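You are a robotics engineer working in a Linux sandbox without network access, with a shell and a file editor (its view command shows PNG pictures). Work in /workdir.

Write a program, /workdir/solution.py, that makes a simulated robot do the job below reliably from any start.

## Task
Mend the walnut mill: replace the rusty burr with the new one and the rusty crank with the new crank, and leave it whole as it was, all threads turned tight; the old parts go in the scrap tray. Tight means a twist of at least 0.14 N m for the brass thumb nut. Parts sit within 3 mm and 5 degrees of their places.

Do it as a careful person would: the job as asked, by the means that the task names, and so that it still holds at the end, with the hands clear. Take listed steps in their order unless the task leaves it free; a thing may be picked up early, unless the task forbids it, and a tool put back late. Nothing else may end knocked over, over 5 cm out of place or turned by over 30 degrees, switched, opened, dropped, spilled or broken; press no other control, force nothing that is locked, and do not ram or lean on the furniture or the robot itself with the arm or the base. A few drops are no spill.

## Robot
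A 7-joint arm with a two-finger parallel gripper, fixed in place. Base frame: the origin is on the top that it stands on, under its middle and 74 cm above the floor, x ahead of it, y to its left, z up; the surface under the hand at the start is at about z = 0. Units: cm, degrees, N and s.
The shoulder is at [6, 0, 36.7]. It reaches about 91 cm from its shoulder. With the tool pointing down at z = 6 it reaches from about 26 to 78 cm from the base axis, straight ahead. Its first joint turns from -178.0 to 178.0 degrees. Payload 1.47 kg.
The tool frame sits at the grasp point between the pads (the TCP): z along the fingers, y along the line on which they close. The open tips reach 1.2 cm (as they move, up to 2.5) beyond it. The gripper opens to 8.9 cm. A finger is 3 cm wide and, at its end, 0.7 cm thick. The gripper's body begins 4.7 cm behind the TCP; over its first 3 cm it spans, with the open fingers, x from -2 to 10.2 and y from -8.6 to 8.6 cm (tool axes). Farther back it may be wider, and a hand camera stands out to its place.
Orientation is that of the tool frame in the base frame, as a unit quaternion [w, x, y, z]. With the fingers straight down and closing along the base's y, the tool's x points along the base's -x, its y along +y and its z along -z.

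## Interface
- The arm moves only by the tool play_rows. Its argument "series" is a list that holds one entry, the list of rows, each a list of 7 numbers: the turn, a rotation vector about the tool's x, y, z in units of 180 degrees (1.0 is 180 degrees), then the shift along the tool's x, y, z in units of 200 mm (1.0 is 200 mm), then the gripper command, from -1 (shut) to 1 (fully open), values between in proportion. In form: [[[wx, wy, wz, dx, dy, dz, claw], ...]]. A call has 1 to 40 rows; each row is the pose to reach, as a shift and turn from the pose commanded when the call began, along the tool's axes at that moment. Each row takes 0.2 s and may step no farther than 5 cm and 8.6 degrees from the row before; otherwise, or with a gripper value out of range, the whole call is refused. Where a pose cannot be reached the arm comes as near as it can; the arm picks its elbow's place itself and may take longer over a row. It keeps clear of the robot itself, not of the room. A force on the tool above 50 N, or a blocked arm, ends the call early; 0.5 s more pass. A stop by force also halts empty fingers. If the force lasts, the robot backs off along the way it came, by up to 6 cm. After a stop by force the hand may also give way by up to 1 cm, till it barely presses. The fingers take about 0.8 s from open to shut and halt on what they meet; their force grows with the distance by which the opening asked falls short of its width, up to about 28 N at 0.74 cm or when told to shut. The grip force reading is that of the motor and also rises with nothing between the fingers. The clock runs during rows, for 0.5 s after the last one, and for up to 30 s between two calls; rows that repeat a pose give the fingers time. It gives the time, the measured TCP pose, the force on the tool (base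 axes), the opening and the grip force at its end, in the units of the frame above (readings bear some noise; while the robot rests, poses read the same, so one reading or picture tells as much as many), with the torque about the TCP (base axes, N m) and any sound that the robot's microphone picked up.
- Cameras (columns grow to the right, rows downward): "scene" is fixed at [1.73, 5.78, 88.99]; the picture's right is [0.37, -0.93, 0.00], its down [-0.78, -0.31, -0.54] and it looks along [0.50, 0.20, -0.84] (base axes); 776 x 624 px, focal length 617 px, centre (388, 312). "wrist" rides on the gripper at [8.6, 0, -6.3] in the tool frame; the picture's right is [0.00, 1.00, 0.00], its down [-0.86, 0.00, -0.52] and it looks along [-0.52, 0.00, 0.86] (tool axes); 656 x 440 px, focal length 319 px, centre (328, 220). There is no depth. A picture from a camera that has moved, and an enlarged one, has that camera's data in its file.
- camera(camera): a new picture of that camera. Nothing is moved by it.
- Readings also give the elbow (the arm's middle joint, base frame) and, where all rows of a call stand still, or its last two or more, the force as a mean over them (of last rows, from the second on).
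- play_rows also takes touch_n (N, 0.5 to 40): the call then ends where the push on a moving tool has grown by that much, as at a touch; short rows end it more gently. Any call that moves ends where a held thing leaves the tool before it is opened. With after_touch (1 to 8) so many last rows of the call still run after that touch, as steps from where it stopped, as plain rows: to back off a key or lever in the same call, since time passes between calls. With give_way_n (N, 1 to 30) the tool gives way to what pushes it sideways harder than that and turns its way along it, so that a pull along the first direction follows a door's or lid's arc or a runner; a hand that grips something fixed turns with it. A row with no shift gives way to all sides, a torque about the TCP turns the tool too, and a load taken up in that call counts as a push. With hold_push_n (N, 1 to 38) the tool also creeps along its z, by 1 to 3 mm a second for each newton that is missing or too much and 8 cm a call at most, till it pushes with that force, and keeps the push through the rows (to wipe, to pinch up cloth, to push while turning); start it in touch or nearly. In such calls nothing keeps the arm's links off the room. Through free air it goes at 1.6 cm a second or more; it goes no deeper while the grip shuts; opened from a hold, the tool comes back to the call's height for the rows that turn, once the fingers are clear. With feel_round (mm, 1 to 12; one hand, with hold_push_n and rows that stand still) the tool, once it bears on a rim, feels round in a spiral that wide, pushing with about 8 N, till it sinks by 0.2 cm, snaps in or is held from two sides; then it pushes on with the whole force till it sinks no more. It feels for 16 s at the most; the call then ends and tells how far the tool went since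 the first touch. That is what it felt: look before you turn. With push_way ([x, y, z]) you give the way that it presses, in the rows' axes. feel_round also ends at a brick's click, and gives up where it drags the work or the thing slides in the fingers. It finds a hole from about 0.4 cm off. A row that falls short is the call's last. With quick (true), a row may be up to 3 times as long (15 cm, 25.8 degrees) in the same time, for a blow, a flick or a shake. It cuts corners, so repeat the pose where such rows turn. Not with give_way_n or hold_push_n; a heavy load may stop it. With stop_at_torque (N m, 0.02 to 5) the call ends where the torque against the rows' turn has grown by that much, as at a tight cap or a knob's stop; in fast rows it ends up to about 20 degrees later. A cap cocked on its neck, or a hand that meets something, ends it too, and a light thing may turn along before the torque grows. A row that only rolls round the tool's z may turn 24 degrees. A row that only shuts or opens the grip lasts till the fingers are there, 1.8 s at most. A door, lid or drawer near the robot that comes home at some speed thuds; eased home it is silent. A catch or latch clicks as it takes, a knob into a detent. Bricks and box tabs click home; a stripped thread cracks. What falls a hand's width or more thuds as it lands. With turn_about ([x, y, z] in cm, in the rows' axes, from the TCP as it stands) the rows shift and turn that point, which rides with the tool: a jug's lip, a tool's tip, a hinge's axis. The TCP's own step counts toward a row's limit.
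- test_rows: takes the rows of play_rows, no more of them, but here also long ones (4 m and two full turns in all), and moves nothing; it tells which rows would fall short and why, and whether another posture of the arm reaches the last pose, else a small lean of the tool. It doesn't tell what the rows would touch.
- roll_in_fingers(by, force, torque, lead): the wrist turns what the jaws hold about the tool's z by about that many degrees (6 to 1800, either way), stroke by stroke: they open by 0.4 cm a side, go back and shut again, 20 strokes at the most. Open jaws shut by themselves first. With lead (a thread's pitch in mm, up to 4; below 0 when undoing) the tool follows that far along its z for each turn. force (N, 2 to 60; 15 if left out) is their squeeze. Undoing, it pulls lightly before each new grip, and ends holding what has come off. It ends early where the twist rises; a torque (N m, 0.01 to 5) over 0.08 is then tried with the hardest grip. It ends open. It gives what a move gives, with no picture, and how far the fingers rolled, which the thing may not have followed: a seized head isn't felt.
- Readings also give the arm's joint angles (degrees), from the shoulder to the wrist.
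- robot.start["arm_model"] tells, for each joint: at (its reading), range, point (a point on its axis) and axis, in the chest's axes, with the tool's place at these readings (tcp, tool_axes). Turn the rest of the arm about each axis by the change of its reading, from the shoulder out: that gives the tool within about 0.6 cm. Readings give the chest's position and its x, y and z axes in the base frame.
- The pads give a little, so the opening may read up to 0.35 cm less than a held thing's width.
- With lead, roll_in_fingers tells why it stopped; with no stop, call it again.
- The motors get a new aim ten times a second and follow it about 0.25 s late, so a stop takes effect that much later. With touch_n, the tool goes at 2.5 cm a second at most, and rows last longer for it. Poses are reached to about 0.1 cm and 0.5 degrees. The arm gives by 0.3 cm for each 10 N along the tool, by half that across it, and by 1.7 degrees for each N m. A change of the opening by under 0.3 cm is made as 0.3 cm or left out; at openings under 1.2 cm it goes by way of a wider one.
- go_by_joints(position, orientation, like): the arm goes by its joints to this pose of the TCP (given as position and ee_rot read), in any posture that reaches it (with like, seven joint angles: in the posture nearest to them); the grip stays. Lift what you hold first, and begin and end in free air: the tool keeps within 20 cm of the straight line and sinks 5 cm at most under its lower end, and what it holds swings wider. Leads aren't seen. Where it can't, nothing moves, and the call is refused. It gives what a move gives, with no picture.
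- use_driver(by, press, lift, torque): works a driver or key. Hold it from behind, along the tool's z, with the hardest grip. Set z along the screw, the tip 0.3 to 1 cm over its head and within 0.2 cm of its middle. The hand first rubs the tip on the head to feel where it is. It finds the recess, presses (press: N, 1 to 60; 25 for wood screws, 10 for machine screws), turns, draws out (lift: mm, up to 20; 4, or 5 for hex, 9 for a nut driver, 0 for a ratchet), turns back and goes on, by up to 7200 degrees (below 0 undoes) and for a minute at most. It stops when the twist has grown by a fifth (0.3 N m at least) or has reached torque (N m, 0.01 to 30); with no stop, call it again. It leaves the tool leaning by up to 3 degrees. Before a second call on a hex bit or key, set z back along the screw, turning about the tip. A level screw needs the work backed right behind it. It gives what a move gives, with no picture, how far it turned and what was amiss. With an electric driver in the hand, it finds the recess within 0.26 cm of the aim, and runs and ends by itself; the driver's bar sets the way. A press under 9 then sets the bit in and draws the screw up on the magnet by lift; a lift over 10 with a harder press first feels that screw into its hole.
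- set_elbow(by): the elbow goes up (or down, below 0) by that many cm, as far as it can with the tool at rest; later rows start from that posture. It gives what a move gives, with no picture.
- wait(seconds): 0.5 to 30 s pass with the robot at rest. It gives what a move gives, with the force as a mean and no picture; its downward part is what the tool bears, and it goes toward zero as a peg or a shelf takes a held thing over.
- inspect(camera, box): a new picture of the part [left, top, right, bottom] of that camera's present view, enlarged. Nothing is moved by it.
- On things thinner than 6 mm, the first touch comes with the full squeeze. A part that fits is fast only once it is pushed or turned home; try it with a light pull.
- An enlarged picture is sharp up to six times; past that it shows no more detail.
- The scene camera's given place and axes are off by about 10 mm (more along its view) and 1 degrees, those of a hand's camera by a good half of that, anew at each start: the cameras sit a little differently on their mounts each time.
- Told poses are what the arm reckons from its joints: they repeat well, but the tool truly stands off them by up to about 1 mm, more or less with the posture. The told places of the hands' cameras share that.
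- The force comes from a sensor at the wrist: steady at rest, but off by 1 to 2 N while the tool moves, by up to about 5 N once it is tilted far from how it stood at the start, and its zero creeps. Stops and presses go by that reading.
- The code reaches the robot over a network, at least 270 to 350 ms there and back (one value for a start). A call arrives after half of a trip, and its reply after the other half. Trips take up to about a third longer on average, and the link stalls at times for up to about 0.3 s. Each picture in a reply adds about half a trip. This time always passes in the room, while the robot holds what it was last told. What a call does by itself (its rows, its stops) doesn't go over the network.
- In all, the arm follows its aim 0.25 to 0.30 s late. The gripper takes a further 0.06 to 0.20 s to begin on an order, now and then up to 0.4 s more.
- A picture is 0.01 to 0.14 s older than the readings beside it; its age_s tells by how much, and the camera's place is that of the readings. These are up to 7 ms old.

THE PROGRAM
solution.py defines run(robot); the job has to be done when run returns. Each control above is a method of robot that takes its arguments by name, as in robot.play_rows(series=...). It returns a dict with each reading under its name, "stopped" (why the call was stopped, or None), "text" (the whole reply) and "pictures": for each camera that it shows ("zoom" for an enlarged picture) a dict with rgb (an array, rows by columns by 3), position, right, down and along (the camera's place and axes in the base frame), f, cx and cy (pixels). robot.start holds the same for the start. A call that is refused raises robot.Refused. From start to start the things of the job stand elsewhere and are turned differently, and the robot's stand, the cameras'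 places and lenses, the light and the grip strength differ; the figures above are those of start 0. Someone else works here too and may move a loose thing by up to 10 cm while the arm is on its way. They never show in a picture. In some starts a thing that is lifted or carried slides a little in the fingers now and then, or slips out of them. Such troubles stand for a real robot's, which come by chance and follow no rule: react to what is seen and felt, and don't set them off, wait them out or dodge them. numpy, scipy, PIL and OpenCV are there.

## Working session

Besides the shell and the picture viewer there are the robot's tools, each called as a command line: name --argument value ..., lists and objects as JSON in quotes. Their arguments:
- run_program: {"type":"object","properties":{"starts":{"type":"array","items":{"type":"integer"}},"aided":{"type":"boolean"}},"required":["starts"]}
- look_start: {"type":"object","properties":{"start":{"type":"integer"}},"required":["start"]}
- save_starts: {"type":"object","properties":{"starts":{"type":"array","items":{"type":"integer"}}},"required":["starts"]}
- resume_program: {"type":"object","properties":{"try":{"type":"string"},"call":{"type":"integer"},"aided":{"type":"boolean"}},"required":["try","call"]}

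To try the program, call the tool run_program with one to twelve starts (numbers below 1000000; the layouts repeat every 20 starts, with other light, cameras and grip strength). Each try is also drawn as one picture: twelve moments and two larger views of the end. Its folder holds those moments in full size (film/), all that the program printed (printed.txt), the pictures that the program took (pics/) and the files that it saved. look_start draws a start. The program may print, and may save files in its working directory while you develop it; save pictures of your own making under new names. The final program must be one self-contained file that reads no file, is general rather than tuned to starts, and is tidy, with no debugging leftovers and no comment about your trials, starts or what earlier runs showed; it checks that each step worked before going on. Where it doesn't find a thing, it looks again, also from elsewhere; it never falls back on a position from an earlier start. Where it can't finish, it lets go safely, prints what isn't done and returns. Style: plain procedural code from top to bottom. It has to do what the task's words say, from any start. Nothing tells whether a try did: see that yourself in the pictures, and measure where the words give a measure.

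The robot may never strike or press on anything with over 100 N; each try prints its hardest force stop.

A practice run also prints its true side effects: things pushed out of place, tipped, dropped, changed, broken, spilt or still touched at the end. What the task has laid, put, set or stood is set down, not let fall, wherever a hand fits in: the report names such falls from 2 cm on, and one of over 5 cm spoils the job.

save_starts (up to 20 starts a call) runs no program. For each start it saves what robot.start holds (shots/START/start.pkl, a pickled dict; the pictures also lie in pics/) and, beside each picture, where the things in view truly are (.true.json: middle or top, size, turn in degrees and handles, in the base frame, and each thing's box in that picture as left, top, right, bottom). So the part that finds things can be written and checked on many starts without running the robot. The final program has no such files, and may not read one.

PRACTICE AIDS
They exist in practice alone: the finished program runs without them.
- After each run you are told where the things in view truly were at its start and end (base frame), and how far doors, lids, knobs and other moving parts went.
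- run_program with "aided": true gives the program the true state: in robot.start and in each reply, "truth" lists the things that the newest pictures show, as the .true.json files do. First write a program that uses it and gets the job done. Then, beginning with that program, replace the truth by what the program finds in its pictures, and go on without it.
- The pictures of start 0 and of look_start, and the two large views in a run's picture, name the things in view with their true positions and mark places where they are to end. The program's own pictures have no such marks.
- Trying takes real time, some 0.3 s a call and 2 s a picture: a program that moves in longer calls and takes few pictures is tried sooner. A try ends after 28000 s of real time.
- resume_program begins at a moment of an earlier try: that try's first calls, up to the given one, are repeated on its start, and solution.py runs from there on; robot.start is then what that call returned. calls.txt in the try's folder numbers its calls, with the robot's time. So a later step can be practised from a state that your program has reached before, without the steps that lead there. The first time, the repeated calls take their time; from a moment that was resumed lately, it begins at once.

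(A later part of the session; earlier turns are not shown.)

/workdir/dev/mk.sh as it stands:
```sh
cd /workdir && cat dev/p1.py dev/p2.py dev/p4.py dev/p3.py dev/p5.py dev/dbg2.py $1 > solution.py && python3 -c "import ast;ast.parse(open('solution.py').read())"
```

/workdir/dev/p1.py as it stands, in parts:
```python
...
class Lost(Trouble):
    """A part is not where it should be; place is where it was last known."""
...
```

```bash
cd /workdir; sed -n 338,360p dev/p3.py; cat dev/dbg2.py; cat dev/drop.py; cat dev/sm.sh; cat dev/rs.py; ls; ls runs 2>/dev/null | tail -5
```

```text
    _, found, new_yaw = look_until("scrap tray", lambda views: find_tray(views, middle, 25), survey(S.lookout, S.azimuth))
    turn = wrap(new_yaw - yaw, 180)
    for name, (p, own_yaw) in [place for place in S.places.items() if in_tray(place[1][0], 0)]:
        S.places[name] = found + spin(UP, turn) @ (p - middle), own_yaw + turn
    return False


def scrap():
    """Sets the held part down in the tray."""
    for _ in range(3):
        _, top, yaw = best_in_tray(S.held.name, S.held.offset, S.held.turn, S.held.opening)
        if top is None:
            break
        p, R = carrying(top, spin(UP, yaw))
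        go(at(p, max(p[2] + 5, 14)), R)
        if check_tray():
            return set_down(top, spin(UP, yaw))
    raise Trouble(f"found no room in the tray for the {S.held.name}")


def take_for_scrap(name, grips, sag=0):
    """Takes an old part off the spindle or the bench with a grip that also reaches into the tray."""
    top, yaw = S.places[name]


import pickle, copy, sys, traceback
np.set_printoptions(precision=2,suppress=True,linewidth=250)
LOG=[]; TXT=open('log.txt','w'); NCALL=[0]; TRUTH={}
def fmt(a): return '%.2f'%a if isinstance(a,(float,np.floating)) else str(a)
def note(*a):
    print('%d t%.0f'%(NCALL[0],S.reply.get('time_s',0)),*[fmt(x) for x in a],file=TXT,flush=True)
    if a[0] in('STEP','LOST'): save()
def save():
    pickle.dump(LOG,open('log.pkl','wb')); pickle.dump(STATES,open('states.pkl','wb'))
STATES={}
def state():
    d={k:copy.deepcopy(v) for k,v in vars(S).items() if k not in('robot','room','eye','dbg','reply','views','seen','first_survey')}
    d['eye']={k:v for k,v in vars(S.eye).items() if k!='image'}
    if hasattr(S,'room') and STATES.get('roomid')!=id(S.room): STATES['roomid']=id(S.room); STATES['heights']=(S.room==0).sum(2).astype(np.uint8)
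    d['position']=S.reply['position']
    return d
class Proxy:
    def __init__(s,r): s.r=r; s.start=r.start; s.Refused=r.Refused
    def __getattr__(s,n):
        def call(**k):
            if hasattr(S,'eye'): STATES[NCALL[0]]=state()
            out=getattr(s.r,n)(**k); NCALL[0]+=1
            who=[f.name for f in traceback.extract_stack()[-6:-1]]
            if n in('camera','inspect'):
                pic=list(out['pictures'].values())[0]; p,R=pose_of(S.reply)
                LOG.append(dict(name=who[-2],who=who,call=NCALL[0],pic={k:v for k,v in pic.items() if k!='rgb'},png=cv2.imencode('.png',np.asarray(pic['rgb']))[1],truth=out.get('truth'),p=p,R=R,gap=S.reply['finger_gap'],mount=S.mount.copy(),held=copy.deepcopy(vars(S.held)) if S.held else None,wood=getattr(S,'wood',None),places=copy.deepcopy(getattr(S,'places',None))))
                for t in out.get('truth') or []:
                    o=TRUTH.get(t['name']); key=lambda t:(t.get('centre') or t.get('top'),t['yaw'],t.get('tilt'))
                    if o and key(o)!=key(t): print('      T',NCALL[0],t['name'],*key(t),file=TXT,flush=True)
                    TRUTH[t['name']]=t
                    if S.held and t['name']=={'nut':'brass thumb nut'}.get(S.held.name,S.held.name):
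                        q,Q=held_pose(); c={'nut':[0,0,-0.95],'burr':[0,0,-4.35],'crank':[4.05,0,1.15]}[kind_of(S.held.name)]
                        print('      H',NCALL[0],S.held.name,R.T@(np.array(t['centre'])-q-Q@c),'tilt',t.get('tilt'),'exp %.0f'%np.degrees(np.arccos(min(1,Q[2,2]))),'yaw %.0f'%wrap(t['yaw']-bearing(Q[:,0])),file=TXT,flush=True)
            else:
                p,R=pose_of(out) if 'position' in out else (0,np.eye(3))
                print(NCALL[0],n,'/'.join(who[-4:-1]),'t',out.get('time_s'),p,Rotation.from_matrix(R@np.diag([1,-1,-1])).as_euler('ZYX',degrees=True).round(1),'F',out.get('force'),'M',out.get('moment'),'gap',out.get('finger_gap'),np.round(out.get('joint angles',[])).astype(int).tolist(),out['stopped'] or '',file=MOV,flush=True)
                if out['stopped'] and not any(w in out['stopped'] for w in('as was asked','torque')): note('STOPPED',out['stopped'])
                if S.held and n=='play_rows' and 'go' in who[-2:] and not out['stopped']: S.reply=out; s.camera(camera='wrist')
            return out
        return call
MOV=open('moves.txt','w')
_run=run
def run(robot):
    try: _run(Proxy(robot))
    finally: save()

def restore(robot):
    import base64,zlib
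    opts=pickle.loads(zlib.decompress(base64.b64decode(STATE)))
    d=min(opts,key=lambda d:np.linalg.norm(np.array(d['position'])-robot.start['position']))
    vars(S).update(d); S.robot=Proxy(robot); S.reply=robot.start
    S.eye=types.SimpleNamespace(**d['eye'],image=np.zeros((440,656,3),np.float32))
    S.room=ndimage.distance_transform_edt(np.arange(60)>=d['heights'][...,None])
    NCALL[0]=d['call']
    for k,v in dict(origin={},tumbled={},done=set(),setbacks=0).items(): vars(S).setdefault(k,v)
    if 'first' in d: S.first_survey=[view_of(dict(pic,rgb=cv2.imdecode(jpg,1))) for pic,jpg in d['first']]

# practice only: let the held part fall at a random row of its carry
import random
DROP=dict(armed=None,rng=None)
_play=play
def play(poses,gap=None,**options):
    a=DROP['armed']
    if a and S.held and S.held.name==a['name'] and not options and S.p[2]>a.get('minz',0):
        who=[f.name for f in traceback.extract_stack()[-5:-1]]
        if 'travel' in who[-1:] and len(poses)>3:
            k=min(len(poses)-1,int(a['frac']*len(poses))); DROP['armed']=None
            poses=poses if len(poses)<=40 else poses[:40]; k=min(k,38); rows=[[*map(float,Rotation.from_matrix(S.R.T@R).as_rotvec()/np.pi),*map(float,S.R.T@(p-S.p)/20),-1. if i<k-2 else (S.held.width+1.5)/4.45-1] for i,(p,R) in enumerate(poses[:k+2][:40])]
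            held,S.held=S.held,None
            S.reply=S.robot.play_rows(series=[rows]); S.p,S.R=poses[:k+2][:40][-1]
            _play([(S.p,S.R)],gap=0)
            note('DROPPED',held.name,k,len(poses),S.p)
            raise Lost(held.name,S.p,"slipped out of the fingers")
    return _play(poses,gap,**options)
# summary of runs: sm.sh 050
for d in /workdir/runs/$1_*; do echo "== $(basename $d) $(cat $d/printed.txt | tail -3)"; grep -E "$2" $d/log.txt | cut -c1-150; done
# usage: rs.py run:call ...   -> dev/state.py
import sys,pickle,zlib,base64,os,re,types
sys.path.insert(0,'/workdir/dev')
from off import *
out=[]
for a in sys.argv[1:]:
    run,call=a.split(':'); call=int(call); f=f'/workdir/runs/{run}/states.pkl'
    if os.path.exists(f):
        D=pickle.load(open(f,'rb')); d=D[call]; d['heights']=D['heights']
    else:
        L=load(run); e=[e for e in L if e['call']<=call][-1]; w=[e for e in L if e['pic']['rgb'].shape[0]==440 and e['pic']['f']<400][0]
        eye=view_of(w['pic']); eye.origin,eye.axes=w['R'].T@(eye.origin-w['p']),w['R'].T@eye.axes
        line=[l for l in open(f'/workdir/runs/{run}/moves.txt') if l.startswith(f'{call} ')][0]
        pos,eul=[np.array(x.split(),float) for x in re.findall(r'\[([^\]]*)\]',line)[:2]]
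        mill,yaw=e['places']['mill']
        sq=[l for l in open(f'/workdir/runs/{run}/log.txt') if 'burr seated' in l]
        d=dict(eye={k:v for k,v in vars(eye).items() if k!='image'},mount=e['mount'],wood=e['wood'],places=e['places'],mill=mill,yaw=yaw,position=pos,p=pos,R=Rotation.from_euler('ZYX',eul,degrees=True).as_matrix()@np.diag([1,-1,-1]),gap=0,
            held=types.SimpleNamespace(**e['held']) if e['held'] else None,heights=np.zeros((121,121),np.uint8)+(np.arange(121)==0),corner=np.round(at(mill,0))-[60,60,0])
        if sq:
            m=re.search(r'\[([^\]]*)\] (\S+)',sq[0]); d['square']=at(mill,BURR_TOP)+np.array(m[1].split(),float),yaw+float(m[2])
    if os.environ.get('FIRST'): d['first']=[({k:(v.tolist() if hasattr(v,'tolist') else v) for k,v in e['pic'].items() if k!='rgb'},cv2.imencode('.jpg',e['pic']['rgb'],[1,92,cv2.IMWRITE_JPEG_SAMPLING_FACTOR,cv2.IMWRITE_JPEG_SAMPLING_FACTOR_444])[1]) for e in load(run) if e['name']=='survey'][:6]
    d['call']=call; out.append(d)
open('/workdir/dev/state.py','w').write('\nSTATE=%r\n'%base64.b64encode(zlib.compress(pickle.dumps(out))))
dev
pics
runs
shots
solution.py
start0
058_start128
058_start131
058_start134
058_start136
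058_start137
```

```bash
cd /workdir; sed -i 's/if share < 0.4:\n            raise Lost("rusty crank"/X/' dev/p3.py; sh dev/mk.sh && wc solution.py; cat > dev/undef.py <<'E'
import ast,builtins,sys,symtable
src=open(sys.argv[1]).read()
top=symtable.symtable(src,'x','exec')
g={s.get_name() for s in top.get_symbols() if s.is_assigned() or s.is_imported() or s.is_namespace()}
used=set()
def walk(t):
    for s in t.get_symbols():
        if s.is_global() and s.is_referenced():
            used.add(s.get_name())
            if s.get_name() not in g and not hasattr(builtins,s.get_name()): print('undefined',s.get_name(),'in',t.get_name())
        if t.get_type()=='function' and s.is_local() and not s.is_referenced() and s.get_name() not in('_','.0') and not any(s.get_name() in [x.get_name() for x in c.get_symbols() if x.is_free()] for c in t.get_children()): print('unused local',s.get_name(),'in',t.get_name())
    for c in t.get_children(): walk(c)
walk(top)
print('unused globals',sorted(g-used))
tree=ast.parse(src)
st,ld=set(),set()
for n in ast.walk(tree):
    if isinstance(n,ast.Attribute) and isinstance(n.value,ast.Name) and n.value.id=='S':
        (st if isinstance(n.ctx,ast.Store) else ld).add(n.attr)
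print('S never stored',ld-st,'never read',st-ld)
E
python3 dev/undef.py solution.py
```

```text
 1686 10509 79502 solution.py
unused local claw in play
unused local kind in match
unused local kernel in match
unused local normal in line
unused local side in square
unused local z in square
unused local count in square
unused local pixels in fit_edges
unused local points in misses
unused local nut in misses
unused local arm in crank_direction
unused local spots in crank_direction
unused local edges in contrast
unused local width in contrast
unused local points in contrast
unused local normals in contrast
unused local v in contrast
unused local side in square_yaw
unused local a in square_yaw
unused local yaw in square_yaw
unused local sift in surface_points
unused local yaw in posts_of
unused local ignore in room_at
unused local points in outside
unused local dx in clues
unused local dy in clues
unused local views in fit_fallen
unused local blur in fit_fallen
unused local body in travel
unused local floor in travel
unused local least in on_bench
unused local spot in all_round
unused local pitches in all_round
unused local face in held_face
unused local opening in best_in_tray
unused local rise in stroke
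unused local merit in grips_on
undefined STATE in restore
unused globals ['restore', 'sys']
S never stored set() never read {'dbg'}
```

```bash
cd /workdir; python3 - <<'E'
s=open('dev/p3.py').read()
s=s.replace('''        if share < 0.4:
            raise Lost("rusty crank"''','''        if share < 0.55:
            raise Lost("rusty crank"''')
open('dev/p3.py','w').write(s)
E
sh dev/mk.sh
```

```text
(no output)
```

run_program --starts '[200,204,217]' --aided true

```text
start 200: the program ran to its end; ended at 848 s after 403 calls; force stops 0; side effects: none; picture: runs/059_start200/film.png
truly, at the start (base frame, cm): new burr middle [46.4, 11.4, 4.4], turned -16.0 degrees; enamel hopper middle [54.5, 23.3, 9.8], turned -135.0 degrees; new crank middle [26.6, 6.7, 2.3], turned 126.0 degrees; brass thumb nut middle [54.5, 23.3, 15.3], turned -135.0 degrees; rusty burr middle [54.5, 23.3, 9.9], turned -135.0 degrees; rusty crank middle [51.5, 20.4, 15.5], turned -135.0 degrees; scrap top [72.1, 43.8, 0.4], turned -135.0 degrees; leaflet middle [59.8, -1.3, 13.3], turned -130.0 degrees
truly, at the end (base frame, cm): new burr middle [54.5, 23.3, 9.9], turned 46.0 degrees; enamel hopper middle [54.5, 23.3, 9.8], turned -135.0 degrees; new crank middle [51.7, 20.5, 15.5], turned -135.0 degrees; brass thumb nut middle [54.5, 23.3, 15.3], turned 15.0 degrees; rusty burr middle [73.9, 41.9, 4.8], turned -130.0 degrees; rusty crank middle [71.3, 45.8, 2.7], turned 60.0 degrees; scrap top [72.1, 43.8, 0.4], turned -135.0 degrees; leaflet middle [59.8, -1.3, 13.3], turned -130.0 degrees; scrap tray middle [72.1, 43.8, 1.4], turned -135.0 degrees

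start 204: the program ran to its end; ended at 962 s after 425 calls; force stops 0; side effects: none; picture: runs/059_start204/film.png
truly, at the start (base frame, cm): new burr middle [44.7, 6.9, 4.4], turned 135.0 degrees; enamel hopper middle [54.5, 23.3, 9.8], turned -135.0 degrees; new crank middle [54.2, 10.5, 2.3], turned 102.0 degrees; brass thumb nut middle [54.5, 23.3, 15.3], turned -135.0 degrees; rusty burr middle [54.5, 23.3, 9.9], turned -135.0 degrees; rusty crank middle [51.5, 20.4, 15.5], turned -135.0 degrees; scrap top [72.1, 43.8, 0.4], turned -135.0 degrees; leaflet middle [63.8, -7.4, 13.3], turned -137.0 degrees
truly, at the end (base frame, cm): new burr middle [54.5, 23.4, 9.9], turned 132.0 degrees; enamel hopper middle [54.5, 23.3, 9.8], turned -135.0 degrees; new crank middle [51.6, 20.6, 15.5], turned -136.0 degrees; brass thumb nut middle [54.5, 23.3, 15.3], turned -6.0 degrees; rusty burr middle [73.9, 42.0, 4.8], turned -131.0 degrees; rusty crank middle [70.9, 45.9, 2.7], turned 62.0 degrees; scrap top [72.1, 43.8, 0.4], turned -135.0 degrees; leaflet middle [63.8, -7.4, 13.3], turned -137.0 degrees; scrap tray middle [72.1, 43.8, 1.4], turned -135.0 degrees

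start 217: the program ran to its end; ended at 574 s after 272 calls; force stops 0; side effects: none; picture: runs/059_start217/film.png
truly, at the start (base frame, cm): new burr middle [66.4, -15.7, 4.4], turned -163.0 degrees; enamel hopper middle [55.0, -12.0, 9.8], turned 180.0 degrees; new crank middle [30.6, -1.5, 2.3], turned 45.0 degrees; brass thumb nut middle [55.0, -12.0, 15.3], turned -180.0 degrees; rusty burr middle [55.0, -12.0, 9.9], turned 180.0 degrees; rusty crank middle [50.9, -12.0, 15.5], turned -180.0 degrees; scrap top [82.0, -10.0, 0.4], turned 180.0 degrees; leaflet middle [48.2, -31.3, 13.3], turned -180.0 degrees
truly, at the end (base frame, cm): new burr middle [55.0, -12.0, 9.9], turned -179.0 degrees; enamel hopper middle [55.0, -12.0, 9.8], turned -180.0 degrees; new crank middle [51.0, -12.0, 15.5], turned -179.0 degrees; brass thumb nut middle [55.0, -12.0, 15.3], turned -23.0 degrees; rusty burr middle [85.0, -7.3, 4.8], turned -164.0 degrees; rusty crank middle [83.4, -12.0, 2.7], turned -30.0 degrees; leaflet middle [48.2, -31.3, 13.3], turned -180.0 degrees; scrap tray middle [82.0, -10.0, 1.4], turned 180.0 degrees
```

```bash
cd /workdir; sh dev/sm.sh 059 "STEP|LOST|DONE|old crank|crank yaw|twist|STOPPED|fallen|any grip|burr seated|tray"
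```

```text
== 059_start200 
35 t49 survey [-0.    0.58 -0.31  0.21 -0.46  0.4 ] {'mill': (array([54.51, 23.3 , 16.3 ]), -134.62987385955446), 'tray': (array([72.01, 43.8 ,  2.  ]
35 t49 STEP nut off
92 t197 STEP rusty crank
94 t199 old crank -132.30 0.79
103 t223 tray 1.36 273.37
108 t233 STEP rusty burr
116 t256 tray 0.00 158.86
121 t266 STEP new burr
144 t316 burr seated [ 0.02 -0.04  0.01] 2.13 0.78
144 t316 STEP new crank
158 t338 STOPPED stopped in row 14: the held thing left the tool; the commanded pose is now the measured one
158 t342 LOST the new crank slipped out of the fingers
185 t389 fallen new crank [41.01 14.8   2.25] [41.43 15.29  1.51] tilt 85 0.54
185 t389 any grip 1.30 [46.87  8.45  3.35] [41.73 11.68  3.35 10.12 -1.26  3.85] 2.35 [ 0.   -0.21  0.98]
212 t452 fallen new crank [38.22 12.54  2.09] [32.87 15.07  1.15] tilt 2 0.49
212 t452 STEP new crank
224 t475 STOPPED stopped in row 14: the held thing left the tool; the commanded pose is now the measured one
224 t478 LOST the new crank slipped out of the fingers
255 t529 fallen new crank [40.51 22.8   2.25] [39.59 22.76  1.75] tilt 75 0.57
255 t529 any grip 1.57 [41.07 14.2   3.29] [ 37.84  22.04   3.29   2.73   1.77 -26.57] 2.35 [0.   0.21 0.98]
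282 t592 fallen new crank [32.75  9.38  2.09] [33.25 15.29  1.15] tilt 2 0.54
282 t592 STEP new crank
304 t642 STEP nut
307 t648 crank yaw 2.80 0.93
389 t822 twist [0.19 0.2  0.2  0.21 0.23 0.21 0.25 0.26 0.23 0.24 0.26 0.45] 16.37
391 t825 STEP crank straight
394 t829 crank yaw -5.95 0.79
402 t846 crank yaw 1.55 0.71
403 t847 DONE
== 059_start204 
35 t52 survey [-0.33 -0.24  0.25  0.29 -0.   -0.14] {'mill': (array([54.48, 23.19, 16.3 ]), -135.045016482951), 'tray': (array([71.98, 43.69,  2.  ]),
35 t52 STEP nut off
91 t197 STEP rusty crank
93 t199 old crank -133.17 0.79
101 t222 tray 4.41 280.95
106 t233 STEP rusty burr
114 t256 tray 0.00 160.14
119 t266 STEP new burr
141 t314 burr seated [ 0.05 -0.01  0.07] 1.05 0.87
141 t314 STEP new crank
152 t335 STOPPED stopped in row 3: the held thing left the tool; the commanded pose is now the measured one
152 t337 LOST the new crank slipped out of the fingers
182 t386 fallen new crank [55.05  6.44  1.1 ] [57.44  5.6   1.47] tilt 90 0.58
182 t386 any grip -1.35 [56.93  5.4   3.17] [ 51.21   6.05   3.17 105.29  -0.45  -0.27] 1.10 [0. 1. 0.]
211 t447 fallen new crank [46.49  9.13  1.4 ] [51.33  5.44  1.51] tilt 89 0.57
211 t447 any grip -1.35 [50.47  5.29  3.26] [ 44.78   6.78   3.26 142.76  -0.33  -1.45] 1.10 [0. 1. 0.]
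235 t504 fallen new crank [46.49  9.13  1.4 ] [51.41  5.44  1.57] tilt 84 0.58
235 t504 any grip -1.35 [45.24 11.57  3.51] [  40.91   16.42    3.51 -136.4     1.66   -2.45] 2.35 [0. 1. 0.]
258 t580 fallen new crank [36.82 23.3   1.4 ] [37.64 29.15  1.4 ] tilt 89 0.58
258 t580 any grip 1.53 [35.19 20.79  3.26] [ 35.84  35.46   3.26 143.84 -14.43 -19.69] 2.35 [0. 0. 1.]
287 t652 fallen new crank [39.88 13.64  1.84] [36.64  8.6   1.1 ] tilt 2 0.57
287 t652 STEP new crank
314 t714 STEP nut
316 t719 crank yaw 0.07 0.96
412 t937 twist [0.24 0.24 0.23 0.25 0.24 0.39] 16.37
414 t940 STEP crank straight
416 t944 crank yaw -8.65 0.71
424 t960 crank yaw -1.36 0.54
425 t962 DONE
== 059_start217 
35 t47 survey [ 0.01 -0.07  0.63 -0.02  0.34 -0.1 ] {'mill': (array([ 54.94, -12.  ,  16.3 ]), -179.698947705236), 'tray': (array([ 81.94, -10.  ,   2
35 t47 STEP nut off
91 t188 STEP rusty crank
93 t191 old crank -175.20 0.75
102 t214 tray 0.12 258.08
107 t224 STEP rusty burr
115 t247 tray 0.00 147.99
120 t257 STEP new burr
142 t303 burr seated [ 0.05 -0.04  0.09] 5.20 0.91
153 t329 burr seated [ 0.02 -0.03  0.04] 1.70 0.88
153 t329 STEP new crank
179 t382 STEP nut
259 t550 twist [0.18 0.19 0.18 0.21 0.22 0.24 0.25 0.26 0.24 0.25 0.26 0.25 0.55] 16.37
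261 t554 STEP crank straight
263 t557 crank yaw -6.09 0.68
271 t572 crank yaw 1.00 0.71
272 t574 DONE
```

```bash
cd /workdir; sed -n '150,160p;218,226p' runs/059_start200/moves.txt | cut -c1-260; grep -E "^ +[HT] (15|22)" runs/059_start200/log.txt; echo; grep -nE "^(14[6-9]|15[0-3]) " runs/059_start204/moves.txt | cut -c1-260; cat runs/059_start200/printed.txt; ls runs/059_start200
```

```text
191 play_rows recover/shift/move t 409.2 [46.89  8.44  5.31] [21.9  4.  -0.7] F [-0.2, 0.2, -0.6] M [-0.04, -0.05, 0.02] gap 2.4 [13, 26, -1, 135, -2, 22, -8] 
192 play_rows recover/shift/move t 411.1 [46.84  8.45 12.03] [21.9  4.  -0.7] F [-0.1, 0.1, -0.9] M [-0.01, -0.04, 0.01] gap 2.4 [13, 15, -1, 137, -2, 32, -8] 
193 play_rows set_down/go/travel t 415.3 [39.41 10.15  8.48] [ 59.3 -69.1  -2.2] F [-0.3, 0.3, -0.2] M [-0.11, 0.03, -0.05] gap 2.4 [37, 45, -45, 157, 121, 101, -175] 
194 set_elbow shift/set_down/go t 416.6 [39.41 10.11  8.44] [ 59.  -69.1  -1.9] F [-0.2, 0.0, -0.3] M [-0.08, 0.02, -0.02] gap 2.4 [37, 45, -45, 157, 121, 101, -175] 
195 play_rows shift/set_down/move t 417.9 [39.39 10.13  6.16] [ 58.9 -69.   -1.8] F [-0.2, -0.3, -0.4] M [-0.06, 0.02, 0.0] gap 2.4 [37, 52, -43, 155, 125, 106, -175] 
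196 play_rows set_down/touch/move t 421.6 [39.41 10.11  4.53] [ 58.7 -69.2  -1.5] F [-0.6, -0.1, 0.4] M [-0.03, 0.06, -0.02] gap 2.4 [37, 57, -41, 153, 128, 108, -175] stopped in row 14: the force on the tool changed by as much as was asked; the commanded pose
197 play_rows shift/set_down/move t 422.7 [39.44 10.1   4.61] [ 59.  -69.1  -1.9] F [-0.3, -0.3, -0.1] M [-0.08, 0.04, 0.0] gap 2.4 [37, 57, -41, 153, 128, 108, -175] 
198 play_rows set_down/let_go/fingers t 424.2 [39.43 10.1   4.61] [ 59.  -69.1  -1.9] F [-0.2, -0.3, 0.6] M [-0.04, 0.04, 0.01] gap 3.6 [37, 57, -41, 153, 128, 108, -175] 
199 play_rows shift/set_down/move t 425.8 [39.38 10.19  9.56] [ 59.  -69.1  -1.9] F [-0.3, -0.3, 0.7] M [-0.04, 0.03, -0.01] gap 3.6 [43, 46, -50, 159, 122, 104, -172] 
200 play_rows mend/recover/fingers t 427.1 [39.39 10.16  9.54] [ 59.  -69.1  -1.9] F [-0.2, -0.3, 0.6] M [-0.03, 0.04, 0.0] gap 5.0 [43, 46, -50, 159, 122, 104, -172] 
201 play_rows mend/recover/move t 428.6 [39.42 10.1  13.58] [ 58.9 -69.   -1.8] F [-0.3, -0.1, 0.5] M [-0.03, 0.02, -0.03] gap 5.0 [52, 37, -61, 162, 117, 98, -168] 
278 play_rows views_round/go/travel t 586.2 [35.61 12.73 17.21] [49.3 -0.2 -0.1] F [-0.1, 0.5, -0.2] M [-0.05, -0.02, 0.02] gap 8.88 [37, -12, -15, 158, -6, 33, -22] 
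280 play_rows views_round/go/travel t 590.1 [29.41 12.27 17.22] [139.5   0.1  -0.3] F [0.3, 0.5, -0.4] M [-0.06, 0.05, 0.01] gap 8.88 [50, -26, -27, 169, -20, 36, -98] 
281 set_elbow locate/views_round/go t 591.5 [29.44 12.25 17.21] [139.1   0.   -0.3] F [-0.1, 0.5, -0.4] M [-0.06, -0.02, 0.02] gap 8.88 [35, -24, -9, 169, -6, 35, -107] 
283 play_rows pick_up/go/travel t 600.6 [33.3  15.28 16.16] [-1.1  0.1  0.2] F [0.0, 0.5, -0.1] M [-0.06, 0.02, 0.02] gap 3.64 [14, -11, 16, 160, 7, 30, 26] 
285 play_rows fit_the_crank/pick_up/move t 603.0 [33.42 15.27  6.64] [-2.6 -0.  -0.2] F [-0.4, 0.8, 0.2] M [-0.1, -0.05, 0.02] gap 3.64 [16, 13, 10, 159, -16, 8, 43] 
287 play_rows fit_the_crank/pick_up/move t 604.6 [33.43 15.26  6.14] [-2.5 -0.  -0.1] F [-0.4, 0.3, 0.1] M [-0.01, -0.07, 0.01] gap 3.64 [17, 14, 8, 159, -17, 7, 44] 
288 play_rows pick_up/touch/move t 611.4 [33.32 15.26  3.06] [-2.6 -0.  -0.2] F [-0.3, 0.2, 0.0] M [0.0, -0.05, 0.02] gap 3.64 [24, 22, 0, 157, -20, 1, 47] stopped in row 29: the force on the tool changed by as much as was asked; the commanded pose now lies on
289 play_rows fit_the_crank/pick_up/move t 612.5 [33.33 15.3   3.13] [-2.6 -0.  -0.1] F [-0.1, 0.4, -0.1] M [-0.03, -0.02, 0.02] gap 3.64 [24, 22, 1, 157, -20, 1, 47] 
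290 play_rows pick_up/take_hold/fingers t 614.4 [33.34 15.3   3.13] [-2.6 -0.  -0.1] F [-0.3, 0.5, 1.6] M [-0.11, -0.06, 0.03] gap 2.81 [24, 22, 1, 157, -20, 1, 47] 
      T 156 new crank [26.7, 6.7, 2.3] 127.0 0
      H 156 new crank [-0.03 -0.03 -0.05] tilt 0 exp 0 yaw 0
      T 222 new crank [36.6, 13.1, 2.3] -27.0 0
      H 222 new crank [-0.09  0.02 -0.05] tilt 0 exp 0 yaw 0

118:146 play_rows fit_the_crank/pick_up/move t 323.3 [55.12  6.41  6.11] [12.4  0.  -0.2] F [0.0, 0.3, 0.0] M [-0.06, 0.0, 0.0] gap 3.55 [6, 33, 2, 122, -3, 25, -3] 
119:147 play_rows pick_up/touch/move t 329.8 [55.09  6.46  2.98] [12.4  0.  -0.2] F [-0.2, 0.3, 0.1] M [-0.04, -0.02, 0.0] gap 3.55 [6, 38, 1, 121, -3, 22, -3] stopped in row 28: the force on the tool changed by as much as was asked; the commanded pose now lie
120:148 play_rows fit_the_crank/pick_up/move t 331.0 [55.08  6.47  3.11] [12.4  0.  -0.2] F [-0.1, 0.4, 0.2] M [-0.06, -0.01, 0.0] gap 3.55 [6, 38, 1, 121, -3, 22, -3] 
121:149 play_rows pick_up/take_hold/fingers t 332.9 [55.07  6.47  3.1 ] [12.4  0.  -0.3] F [-0.1, 0.5, 0.1] M [-0.1, -0.01, 0.0] gap 2.81 [6, 38, 1, 121, -3, 22, -3] 
122:151 play_rows fit_the_crank/pick_up/move t 335.4 [55.02  6.4   5.06] [12.3 -0.1  0.1] F [0.4, 0.0, -0.6] M [-0.06, 0.03, 0.0] gap 2.81 [5, 34, 2, 122, -2, 24, -3] 
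123:152 play_rows fit_the_crank/go/travel t 337.2 [55.01  6.43 10.78] [12.4 -0.1  0.2] F [-0.1, -0.3, 0.1] M [0.03, 0.0, 0.0] gap 0.0 [5, 26, 3, 123, -2, 31, -4] stopped in row 3: the held thing left the tool; the commanded pose is now the measured one
124:153 play_rows mend/recover/fingers t 338.8 [55.    6.43 10.77] [12.4 -0.1  0.2] F [0.2, 0.4, 0.0] M [-0.07, 0.04, 0.0] gap 1.4 [5, 26, 3, 123, -2, 31, -4] 
calls.txt
film
film.png
log.pkl
log.txt
moves.txt
pics
printed.txt
solution.py
states.pkl
```

View /workdir/runs/059_start200/film.png

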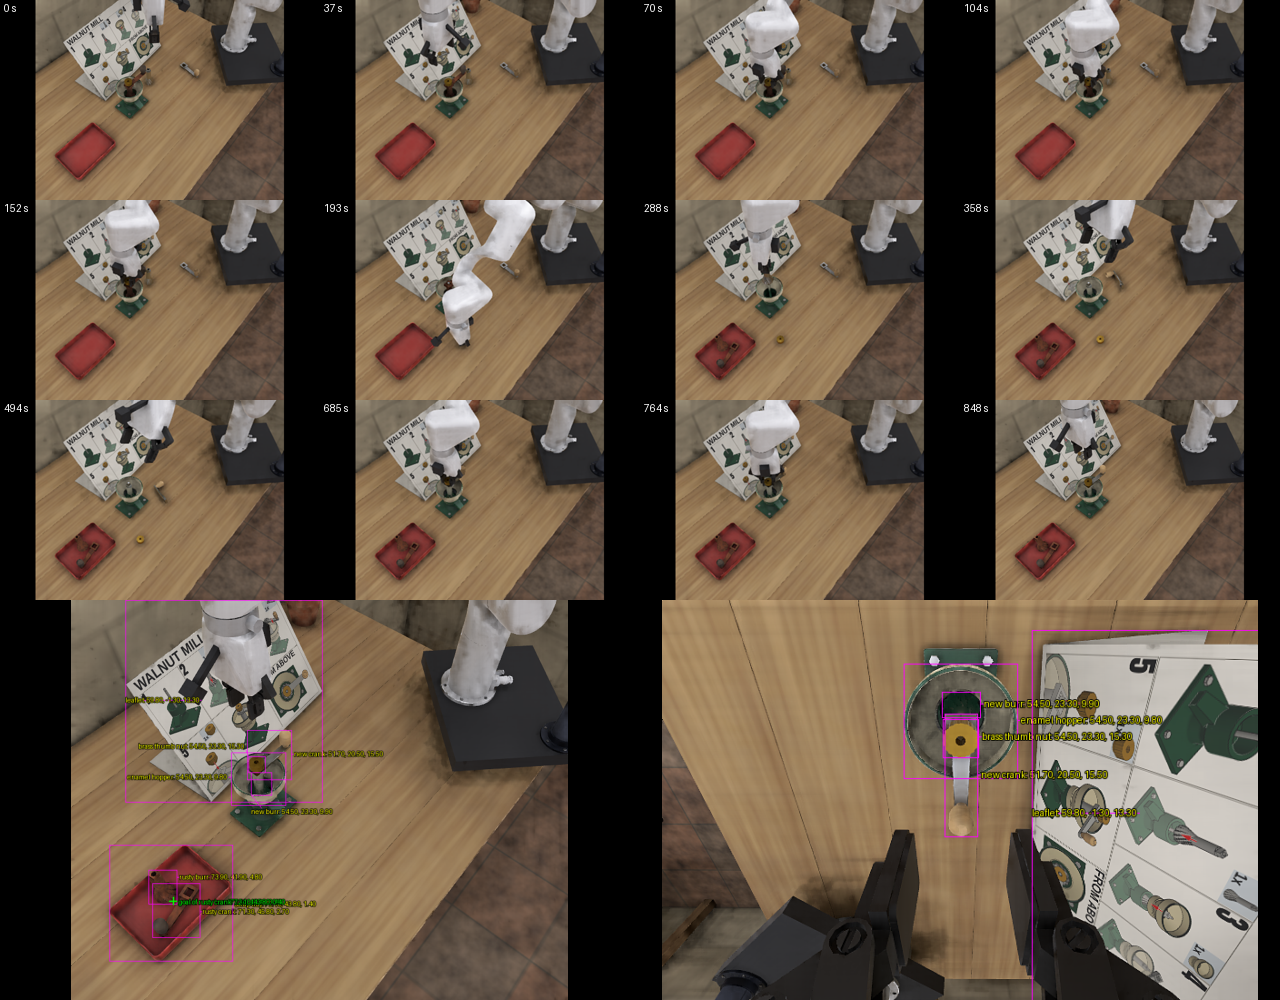

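```bash
cd /workdir; cat > solution.py <<'E'
def run(robot):
    print(robot.start["finger_gap"], robot.start["position"], robot.start["grasp_force"])
E
```

```text
(no output)
```

resume_program --try "059_start204" --call 152

```text
start 204: the program ran to its end; ended at 337 s after 0 calls; force stops 0; side effects: none; picture: runs/060_start204/film.png
truly, at the start (base frame, cm): new burr middle [44.7, 6.9, 4.4], turned 135.0 degrees; enamel hopper middle [54.5, 23.3, 9.8], turned -135.0 degrees; new crank middle [54.2, 10.5, 2.3], turned 102.0 degrees; brass thumb nut middle [54.5, 23.3, 15.3], turned -135.0 degrees; rusty burr middle [54.5, 23.3, 9.9], turned -135.0 degrees; rusty crank middle [51.5, 20.4, 15.5], turned -135.0 degrees; scrap top [72.1, 43.8, 0.4], turned -135.0 degrees; leaflet middle [63.8, -7.4, 13.3], turned -137.0 degrees
truly, at the end (base frame, cm): new burr middle [54.5, 23.3, 9.9], turned 136.0 degrees; enamel hopper middle [54.5, 23.3, 9.8], turned -135.0 degrees; new crank middle [57.1, 9.9, 1.3], turned 112.0 degrees; brass thumb nut middle [51.3, 41.0, 1.0], turned -113.0 degrees; rusty burr middle [73.9, 42.0, 4.8], turned -131.0 degrees; rusty crank middle [70.9, 45.9, 2.7], turned 62.0 degrees; scrap top [72.1, 43.8, 0.4], turned -135.0 degrees; leaflet middle [63.8, -7.4, 13.3], turned -137.0 degrees; scrap tray middle [72.1, 43.8, 1.4], turned -135.0 degrees
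0.0 [54.99, 6.41, 10.78] 22.8
```

resume_program --try "059_start200" --call 158

```text
start 200: the program ran to its end; ended at 342 s after 0 calls; force stops 0; side effects: none; picture: runs/061_start200/film.png
truly, at the start (base frame, cm): new burr middle [46.4, 11.4, 4.4], turned -16.0 degrees; enamel hopper middle [54.5, 23.3, 9.8], turned -135.0 degrees; new crank middle [26.6, 6.7, 2.3], turned 126.0 degrees; brass thumb nut middle [54.5, 23.3, 15.3], turned -135.0 degrees; rusty burr middle [54.5, 23.3, 9.9], turned -135.0 degrees; rusty crank middle [51.5, 20.4, 15.5], turned -135.0 degrees; scrap top [72.1, 43.8, 0.4], turned -135.0 degrees; leaflet middle [59.8, -1.3, 13.3], turned -130.0 degrees
truly, at the end (base frame, cm): new burr middle [54.5, 23.3, 9.9], turned 47.0 degrees; enamel hopper middle [54.5, 23.3, 9.8], turned -135.0 degrees; new crank middle [43.9, 11.9, 1.3], turned -69.0 degrees; brass thumb nut middle [51.4, 41.0, 1.0], turned -110.0 degrees; rusty burr middle [73.9, 41.9, 4.8], turned -130.0 degrees; rusty crank middle [71.3, 45.8, 2.7], turned 60.0 degrees; scrap top [72.1, 43.8, 0.4], turned -135.0 degrees; leaflet middle [59.8, -1.3, 13.3], turned -130.0 degrees; scrap tray middle [72.1, 43.8, 1.4], turned -135.0 degrees
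0.0 [49.48, 17.21, 20.39] 23.3
```

```bash
cd /workdir; sh dev/mk.sh; wc -l solution.py; grep -E "^(15[3-9]|16[0-9]) " runs/059_start217/moves.txt | cut -c1-200; grep -E "^(15[0-9]) " runs/059_start200/moves.txt | cut -c1-230;  grep -E "^(21[6-9]|22[0-4]) " runs/059_start200/moves.txt | cut -c1-230; head -5 runs/059_start200/calls.txt | cut -c1-200
```

```text
1686 solution.py
154 play_rows pick_up/go/travel t 334.2 [27.64 -4.37 16.07] [-48.2  -0.5   0.1] F [-0.4, 0.2, -0.1] M [-0.03, -0.06, 0.01] gap 3.57 [-16, -34, 7, 178, 7, 36, 32] 
156 play_rows fit_the_crank/pick_up/move t 336.4 [27.86 -4.48  6.65] [-44.9  -0.1   0.1] F [-0.4, 0.1, 0.3] M [-0.02, -0.07, 0.01] gap 3.57 [-13, 4, 1, 177, -2, 0, 34] 
158 play_rows fit_the_crank/pick_up/move t 338.0 [27.77 -4.48  6.08] [-44.3  -0.2   0.1] F [-0.6, 0.2, -0.2] M [-0.04, -0.09, 0.01] gap 3.57 [-11, 6, -1, 176, -2, -3, 34] 
159 play_rows pick_up/touch/move t 344.5 [27.76 -4.49  3.06] [-44.3  -0.2   0.1] F [-1.1, 0.3, 3.2] M [0.08, -0.09, 0.02] gap 3.57 [-11, 18, -1, 174, -1, -12, 34] stopped in row 28: the force on the t
160 play_rows fit_the_crank/pick_up/move t 345.6 [27.73 -4.47  3.17] [-44.3  -0.2   0.1] F [-0.5, 0.2, -0.2] M [-0.03, -0.08, 0.01] gap 3.57 [-11, 18, -1, 174, -1, -12, 34] 
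161 play_rows pick_up/take_hold/fingers t 347.5 [27.73 -4.47  3.18] [-44.3  -0.1   0. ] F [-0.5, 0.4, 0.0] M [-0.07, -0.03, 0.01] gap 2.79 [-11, 18, -1, 174, -1, -12, 34] 
163 play_rows fit_the_crank/pick_up/move t 349.8 [27.76 -4.48  5.18] [-44.3  -0.3  -0. ] F [-0.3, 0.4, -1.1] M [-0.09, 0.0, 0.0] gap 2.79 [-11, 10, -1, 176, -1, -6, 34] 
164 play_rows fit_the_crank/go/travel t 355.6 [ 55.02 -12.01  19.88] [92.1 -0.2 -0.2] F [-0.3, 0.2, -1.0] M [-0.03, -0.1, 0.02] gap 2.79 [-7, 16, -7, 119, 3, 45, -108] 
165 play_rows fit_the_crank/lower_onto/move t 357.6 [ 54.93 -12.03  17.73] [92.1 -0.2 -0. ] F [-0.4, 0.1, -0.9] M [-0.02, -0.11, 0.01] gap 2.79 [-8, 19, -7, 120, 3, 42, -108] 
167 play_rows lower_onto/touch/move t 360.4 [ 54.99 -12.1   17.36] [92.1 -0.2 -0. ] F [0.0, 0.3, 0.2] M [-0.04, -0.11, 0.01] gap 2.79 [-8, 19, -6, 120, 4, 41, -108] stopped in row 7: the force on the 
168 play_rows fit_the_crank/lower_onto/move t 361.7 [ 55.01 -12.03  17.89] [92.1 -0.2 -0. ] F [0.1, 0.7, -1.0] M [-0.09, -0.04, 0.01] gap 2.79 [-8, 18, -6, 120, 3, 42, -108] 
169 play_rows fit_the_crank/lower_onto/move t 363.0 [ 55.   -11.91  17.74] [92.1 -0.2 -0. ] F [-0.4, 0.4, -1.2] M [-0.05, -0.11, 0.01] gap 2.79 [-8, 19, -6, 120, 3, 42, -108] 
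150 play_rows fit_the_crank/pick_up/move t 324.8 [29.08  3.51  6.59] [36.6  0.1 -0.1] F [-0.2, 0.3, 0.6] M [-0.03, -0.02, 0.02] gap 3.56 [10, 5, -2, 175, 0, 1, -28] 
152 play_rows fit_the_crank/pick_up/move t 326.4 [29.15  3.51  6.13] [36.6  0.1 -0.1] F [0.1, 0.3, 0.4] M [-0.04, 0.02, 0.01] gap 3.56 [10, 7, -1, 174, 0, -1, -28] 
153 play_rows pick_up/touch/move t 332.9 [29.15  3.44  3.06] [36.6  0.1 -0.1] F [-0.5, -0.2, 0.2] M [0.03, -0.06, 0.01] gap 3.56 [9, 18, -1, 172, -1, -10, -28] stopped in row 29: the force on the tool changed by as much as was ask
154 play_rows fit_the_crank/pick_up/move t 334.0 [29.12  3.41  3.17] [36.6  0.1 -0.1] F [0.0, 0.0, 0.1] M [0.02, 0.01, 0.01] gap 3.56 [9, 18, -1, 172, -1, -10, -28] 
155 play_rows pick_up/take_hold/fingers t 335.9 [29.11  3.41  3.16] [36.6  0.1 -0.1] F [-0.5, 0.3, 0.4] M [-0.06, -0.09, 0.01] gap 2.81 [9, 18, -1, 172, -1, -10, -28] 
157 play_rows fit_the_crank/pick_up/move t 338.3 [29.12  3.46  5.14] [36.6 -0.  -0.3] F [-0.3, 0.9, -0.6] M [-0.15, -0.07, 0.0] gap 2.81 [10, 11, -1, 174, 0, -4, -28] 
158 play_rows fit_the_crank/go/travel t 341.8 [49.49 17.22 20.37] [114.    0.4  -0.1] F [0.2, 0.2, -0.1] M [-0.01, 0.03, 0.01] gap 0.0 [20, 10, 2, 127, -1, 43, -92] stopped in row 14: the held thing left the tool; the commanded po
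159 play_rows mend/recover/fingers t 343.4 [49.49 17.23 20.37] [114.    0.2  -0.1] F [-0.4, 0.5, 0.3] M [-0.06, -0.05, 0.01] gap 1.4 [20, 10, 2, 127, -1, 43, -92] 
216 play_rows fit_the_crank/pick_up/move t 461.4 [32.95 14.99  6.62] [63.3 -0.1 -0.1] F [-0.2, 0.0, 0.2] M [0.01, -0.03, 0.02] gap 3.56 [11, 13, 13, 160, -20, 8, -19] 
218 play_rows fit_the_crank/pick_up/move t 463.1 [32.94 15.01  6.12] [62.9 -0.2 -0.1] F [-0.1, 0.2, 0.2] M [-0.02, -0.02, 0.01] gap 3.56 [13, 14, 10, 160, -22, 7, -18] 
219 play_rows pick_up/touch/move t 469.6 [33.   14.99  3.07] [62.9 -0.2 -0.1] F [0.0, 0.1, 0.2] M [-0.01, -0.01, 0.02] gap 3.56 [22, 22, 0, 158, -27, 0, -13] stopped in row 28: the force on the tool changed by as much as was asked
220 play_rows fit_the_crank/pick_up/move t 470.6 [33.   15.02  3.15] [62.9 -0.2 -0.1] F [-0.1, 0.2, 0.4] M [-0.01, -0.01, 0.01] gap 3.56 [22, 22, 1, 158, -27, 0, -14] 
221 play_rows pick_up/take_hold/fingers t 472.5 [33.   15.01  3.15] [62.8 -0.2 -0.1] F [0.2, -0.2, 1.9] M [-0.11, -0.19, -0.02] gap 2.81 [22, 22, 1, 158, -27, 0, -14] 
223 play_rows fit_the_crank/pick_up/move t 474.8 [32.95 15.03  5.1 ] [62.8 -0.2  0. ] F [-0.5, -0.1, -0.3] M [0.04, -0.02, 0.01] gap 2.81 [16, 16, 7, 159, -24, 5, -16] 
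224 play_rows fit_the_crank/go/travel t 478.5 [46.53 20.56 19.84] [-4.1  0.1 -0.1] F [0.1, 0.1, 0.4] M [-0.02, 0.01, 0.0] gap 0.0 [3, 9, 24, 130, -6, 42, 35] stopped in row 14: the held thing left the tool; the commanded pose is n
1 1.2 s play_rows
2 2.6 s play_rows
3 6.5 s go_by_joints
4 7.8 s play_rows
5 8.2 s camera
```

```bash
cd /workdir; cat > solution.py <<'E'
def run(robot):
    def go(rows, **k):
        r = robot.play_rows(series=[[[0, 0, 0, x / 20, y / 20, z / 20, -1] for x, y, z in rows]], **k)
        print(r["time_s"], r["position"], r["finger_gap"], r["grasp_force"], r["moment"], r["stopped"])
        return r["finger_gap"] > 2
    print(robot.start["finger_gap"], robot.start["grasp_force"])
    ok = go([(0, 0, -0.5 * k) for k in range(1, 21)])
    for a in (2, 4, 8, 12):
        for axis in range(3):
            v = [0, 0, 0]; v[axis] = -a if axis == 2 else a / 2
            if ok:
                print(a, axis, end=" ")
                ok = go([tuple(v), tuple(v), (0, 0, 0), (0, 0, 0)] * 3, quick=True)
E
```

```text
(no output)
```

resume_program --try "059_start217" --call 163

```text
start 217: the program ran to its end; ended at 395 s after 13 calls; force stops 0; side effects: wm crank is still touched; picture: runs/062_start217/film.png
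truly, at the start (base frame, cm): new burr middle [66.4, -15.7, 4.4], turned -163.0 degrees; enamel hopper middle [55.0, -12.0, 9.8], turned 180.0 degrees; new crank middle [30.6, -1.5, 2.3], turned 45.0 degrees; brass thumb nut middle [55.0, -12.0, 15.3], turned -180.0 degrees; rusty burr middle [55.0, -12.0, 9.9], turned 180.0 degrees; rusty crank middle [50.9, -12.0, 15.5], turned -180.0 degrees; scrap top [82.0, -10.0, 0.4], turned 180.0 degrees; leaflet middle [48.2, -31.3, 13.3], turned -180.0 degrees
truly, at the end (base frame, cm): new burr middle [55.0, -12.0, 9.9], turned -178.0 degrees; enamel hopper middle [55.0, -12.0, 9.8], turned -180.0 degrees; new crank middle [30.6, -1.6, 14.2], turned 46.0 degrees; brass thumb nut middle [63.9, 3.5, 1.0], turned -153.0 degrees; rusty burr middle [85.0, -7.3, 4.8], turned -164.0 degrees; rusty crank middle [83.4, -12.0, 2.7], turned -30.0 degrees; leaflet middle [48.2, -31.3, 13.3], turned -180.0 degrees
2.79 28.1
354.7 [27.71, -4.47, 15.14] 2.79 28.2 [-0.09, 0.02, 0.01] None
2 0 357.9 [27.75, -4.5, 15.09] 2.79 27.9 [-0.05, 0.01, 0.01] None
2 1 361.1 [27.73, -4.43, 15.16] 2.79 27.1 [-0.04, -0.01, 0.01] None
2 2 364.4 [27.73, -4.47, 15.18] 2.79 28.1 [-0.07, -0.04, 0.01] None
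4 0 367.6 [27.78, -4.53, 15.14] 2.79 27.9 [-0.1, -0.05, 0.01] None
4 1 370.9 [27.75, -4.42, 15.11] 2.79 28.4 [-0.06, -0.02, 0.01] None
4 2 374.1 [27.74, -4.42, 15.18] 2.79 27.8 [-0.1, -0.03, 0.01] None
8 0 377.4 [27.71, -4.46, 15.11] 2.79 27.8 [-0.04, 0.01, 0.0] None
8 1 381.0 [27.78, -4.38, 15.08] 2.79 27.5 [-0.04, -0.03, 0.02] None
8 2 384.3 [27.74, -4.4, 15.11] 2.79 27.6 [-0.05, 0.0, 0.02] None
12 0 387.5 [27.75, -4.41, 15.08] 2.79 27.9 [-0.05, 0.01, 0.01] None
12 1 390.9 [27.76, -4.47, 15.14] 2.79 27.9 [-0.04, 0.03, 0.01] None
12 2 394.7 [27.79, -4.49, 15.13] 2.79 27.9 [-0.08, -0.01, 0.01] None
```

resume_program --try "059_start204" --call 302

```text
start 204: the program ran to its end; ended at 699 s after 1 calls; force stops 0; side effects: none; picture: runs/063_start204/film.png
truly, at the start (base frame, cm): new burr middle [44.7, 6.9, 4.4], turned 135.0 degrees; enamel hopper middle [54.5, 23.3, 9.8], turned -135.0 degrees; new crank middle [54.2, 10.5, 2.3], turned 102.0 degrees; brass thumb nut middle [54.5, 23.3, 15.3], turned -135.0 degrees; rusty burr middle [54.5, 23.3, 9.9], turned -135.0 degrees; rusty crank middle [51.5, 20.4, 15.5], turned -135.0 degrees; scrap top [72.1, 43.8, 0.4], turned -135.0 degrees; leaflet middle [63.8, -7.4, 13.3], turned -137.0 degrees
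truly, at the end (base frame, cm): new burr middle [54.5, 23.3, 9.9], turned 136.0 degrees; enamel hopper middle [54.5, 23.3, 9.8], turned -135.0 degrees; new crank middle [53.2, 9.4, 1.6], turned 150.0 degrees; brass thumb nut middle [51.3, 41.0, 1.0], turned -113.0 degrees; rusty burr middle [73.9, 42.0, 4.8], turned -131.0 degrees; rusty crank middle [70.9, 45.9, 2.7], turned 62.0 degrees; scrap top [72.1, 43.8, 0.4], turned -135.0 degrees; leaflet middle [63.8, -7.4, 13.3], turned -137.0 degrees; scrap tray middle [72.1, 43.8, 1.4], turned -135.0 degrees
0.0 20.7
699.2 [54.48, 23.18, 27.56] 0.0 21.0 [-0.01, 0.1, 0.0] None
```

```bash
cd /workdir; sh dev/mk.sh; grep -E "^(29[0-9]|30[0-9]) " runs/059_start204/moves.txt | cut -c1-170
```

```text
290 play_rows fit_the_crank/pick_up/move t 663.9 [36.78  8.58  6.68] [-32.6  -0.3  -0. ] F [0.5, 0.3, 0.7] M [-0.04, 0.08, 0.01] gap 3.59 [1, 13, 11, 158, -17, 9, 61] 
292 play_rows fit_the_crank/pick_up/move t 665.5 [36.66  8.56  6.07] [-32.6  -0.1   0. ] F [0.3, -0.1, 0.3] M [0.02, 0.06, 0.0] gap 3.59 [2, 15, 9, 158, -18, 8, 62] 
293 play_rows pick_up/touch/move t 672.2 [36.75  8.61  3.01] [-32.6  -0.1   0. ] F [0.3, 0.3, 0.5] M [-0.06, 0.06, 0.01] gap 3.59 [9, 23, 1, 156, -22, 1, 65] stopped in r
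294 play_rows fit_the_crank/pick_up/move t 673.3 [36.76  8.6   3.09] [-32.6  -0.3  -0. ] F [0.3, 0.2, 0.2] M [-0.03, 0.07, 0.01] gap 3.59 [9, 22, 1, 156, -22, 2, 65] 
295 play_rows pick_up/take_hold/fingers t 675.7 [36.76  8.6   3.09] [-32.6  -0.1   0. ] F [0.5, 0.2, 0.1] M [-0.03, 0.07, 0.01] gap 2.81 [9, 22, 1, 156, -22, 2, 65] 
297 play_rows fit_the_crank/pick_up/move t 678.0 [36.67  8.6   5.06] [-32.6  -0.1  -0.1] F [0.5, 0.0, -0.9] M [-0.05, 0.1, 0.0] gap 2.81 [5, 17, 6, 157, -20, 6, 63] 
298 play_rows fit_the_crank/go/travel t 685.2 [54.49 23.22 19.77] [135.7   0.    0. ] F [0.3, 0.1, -0.8] M [0.03, 0.02, 0.0] gap 2.81 [-4, 26, 33, 110, -18, 49, -98] 
299 set_elbow mend/fit_the_crank/go t 686.6 [54.47 23.24 19.79] [135.7   0.    0. ] F [0.5, 0.2, -0.7] M [0.01, 0.04, 0.01] gap 2.81 [9, 23, 18, 111, -9, 48, -104] 
300 play_rows fit_the_crank/lower_onto/move t 688.8 [54.5  23.25 17.62] [135.7   0.    0. ] F [0.3, 0.3, -0.6] M [0.0, 0.02, 0.0] gap 2.81 [9, 25, 18, 112, -10, 45, -103]
302 play_rows lower_onto/touch/move t 691.6 [54.58 23.21 17.28] [135.7   0.    0. ] F [0.7, 0.1, 0.5] M [0.02, 0.08, 0.0] gap 2.81 [11, 25, 16, 112, -10, 44, -104] stoppe
303 play_rows fit_the_crank/lower_onto/move t 692.9 [54.54 23.21 17.78] [135.7   0.    0. ] F [0.7, 0.4, -0.6] M [-0.03, 0.08, 0.0] gap 2.81 [11, 25, 16, 111, -9, 45, -10
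304 play_rows fit_the_crank/lower_onto/move t 694.2 [54.4  23.32 17.65] [135.7   0.    0. ] F [0.5, 0.1, -0.6] M [0.02, 0.04, 0.0] gap 2.81 [11, 25, 16, 112, -9, 45, -104
306 play_rows lower_onto/touch/move t 697.9 [54.44 23.28 16.6 ] [135.7   0.    0. ] F [0.7, -0.1, -0.3] M [0.04, 0.08, 0.0] gap 2.81 [11, 26, 16, 112, -10, 44, -103] 
307 play_rows lower_onto/touch/move t 699.9 [54.43 23.33 16.37] [135.7  -0.1   0. ] F [0.5, -0.2, 0.8] M [0.01, 0.13, 0.02] gap 2.81 [11, 26, 16, 112, -10, 43, -103] stop
308 play_rows mend/fit_the_crank/hang_crank t 702.0 [54.12 23.05 16.56] [135.7  -0.   -9.2] F [0.0, -0.2, -0.8] M [0.01, 0.02, 0.02] gap 2.81 [7, 22, 18, 122, -6, 29, -10
309 play_rows hang_crank/let_go/fingers t 703.5 [54.13 23.05 16.55] [135.7  -0.3  -9.4] F [0.3, 0.1, 0.4] M [-0.01, 0.04, 0.01] gap 3.63 [7, 22, 18, 122, -6, 29, -108] 
```

```bash
cd /workdir; cat > solution.py <<'E'
def run(robot):
    def go(rows, **k):
        r = robot.play_rows(series=[[[0, 0, 0, x / 20, y / 20, z / 20, -1] for x, y, z in rows]], **k)
        print(r["time_s"], r["position"], r["finger_gap"], r["grasp_force"], r["stopped"])
        return r["finger_gap"] > 2
    print(robot.start["finger_gap"], robot.start["grasp_force"])
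    ok = True
    for a in (4, 8):
        for axis in range(2):
            v = [0, 0, 0]; v[axis] = a / 2
            if ok:
                print(a, axis, end=" ")
                ok = go([tuple(v), tuple(v), (0, 0, 0), (0, 0, 0)] * 3, quick=True)
    ok = ok and go([(0, 0, -2), (0, 0, -2), (0, 0, 0), (0, 0, 0)] * 3, quick=True)
    ok = ok and go([(0, 0, -6), (0, 0, -6), (0, 0, -1), (0, 0, -1)] * 3, quick=True)
E
```

```text
(no output)
```

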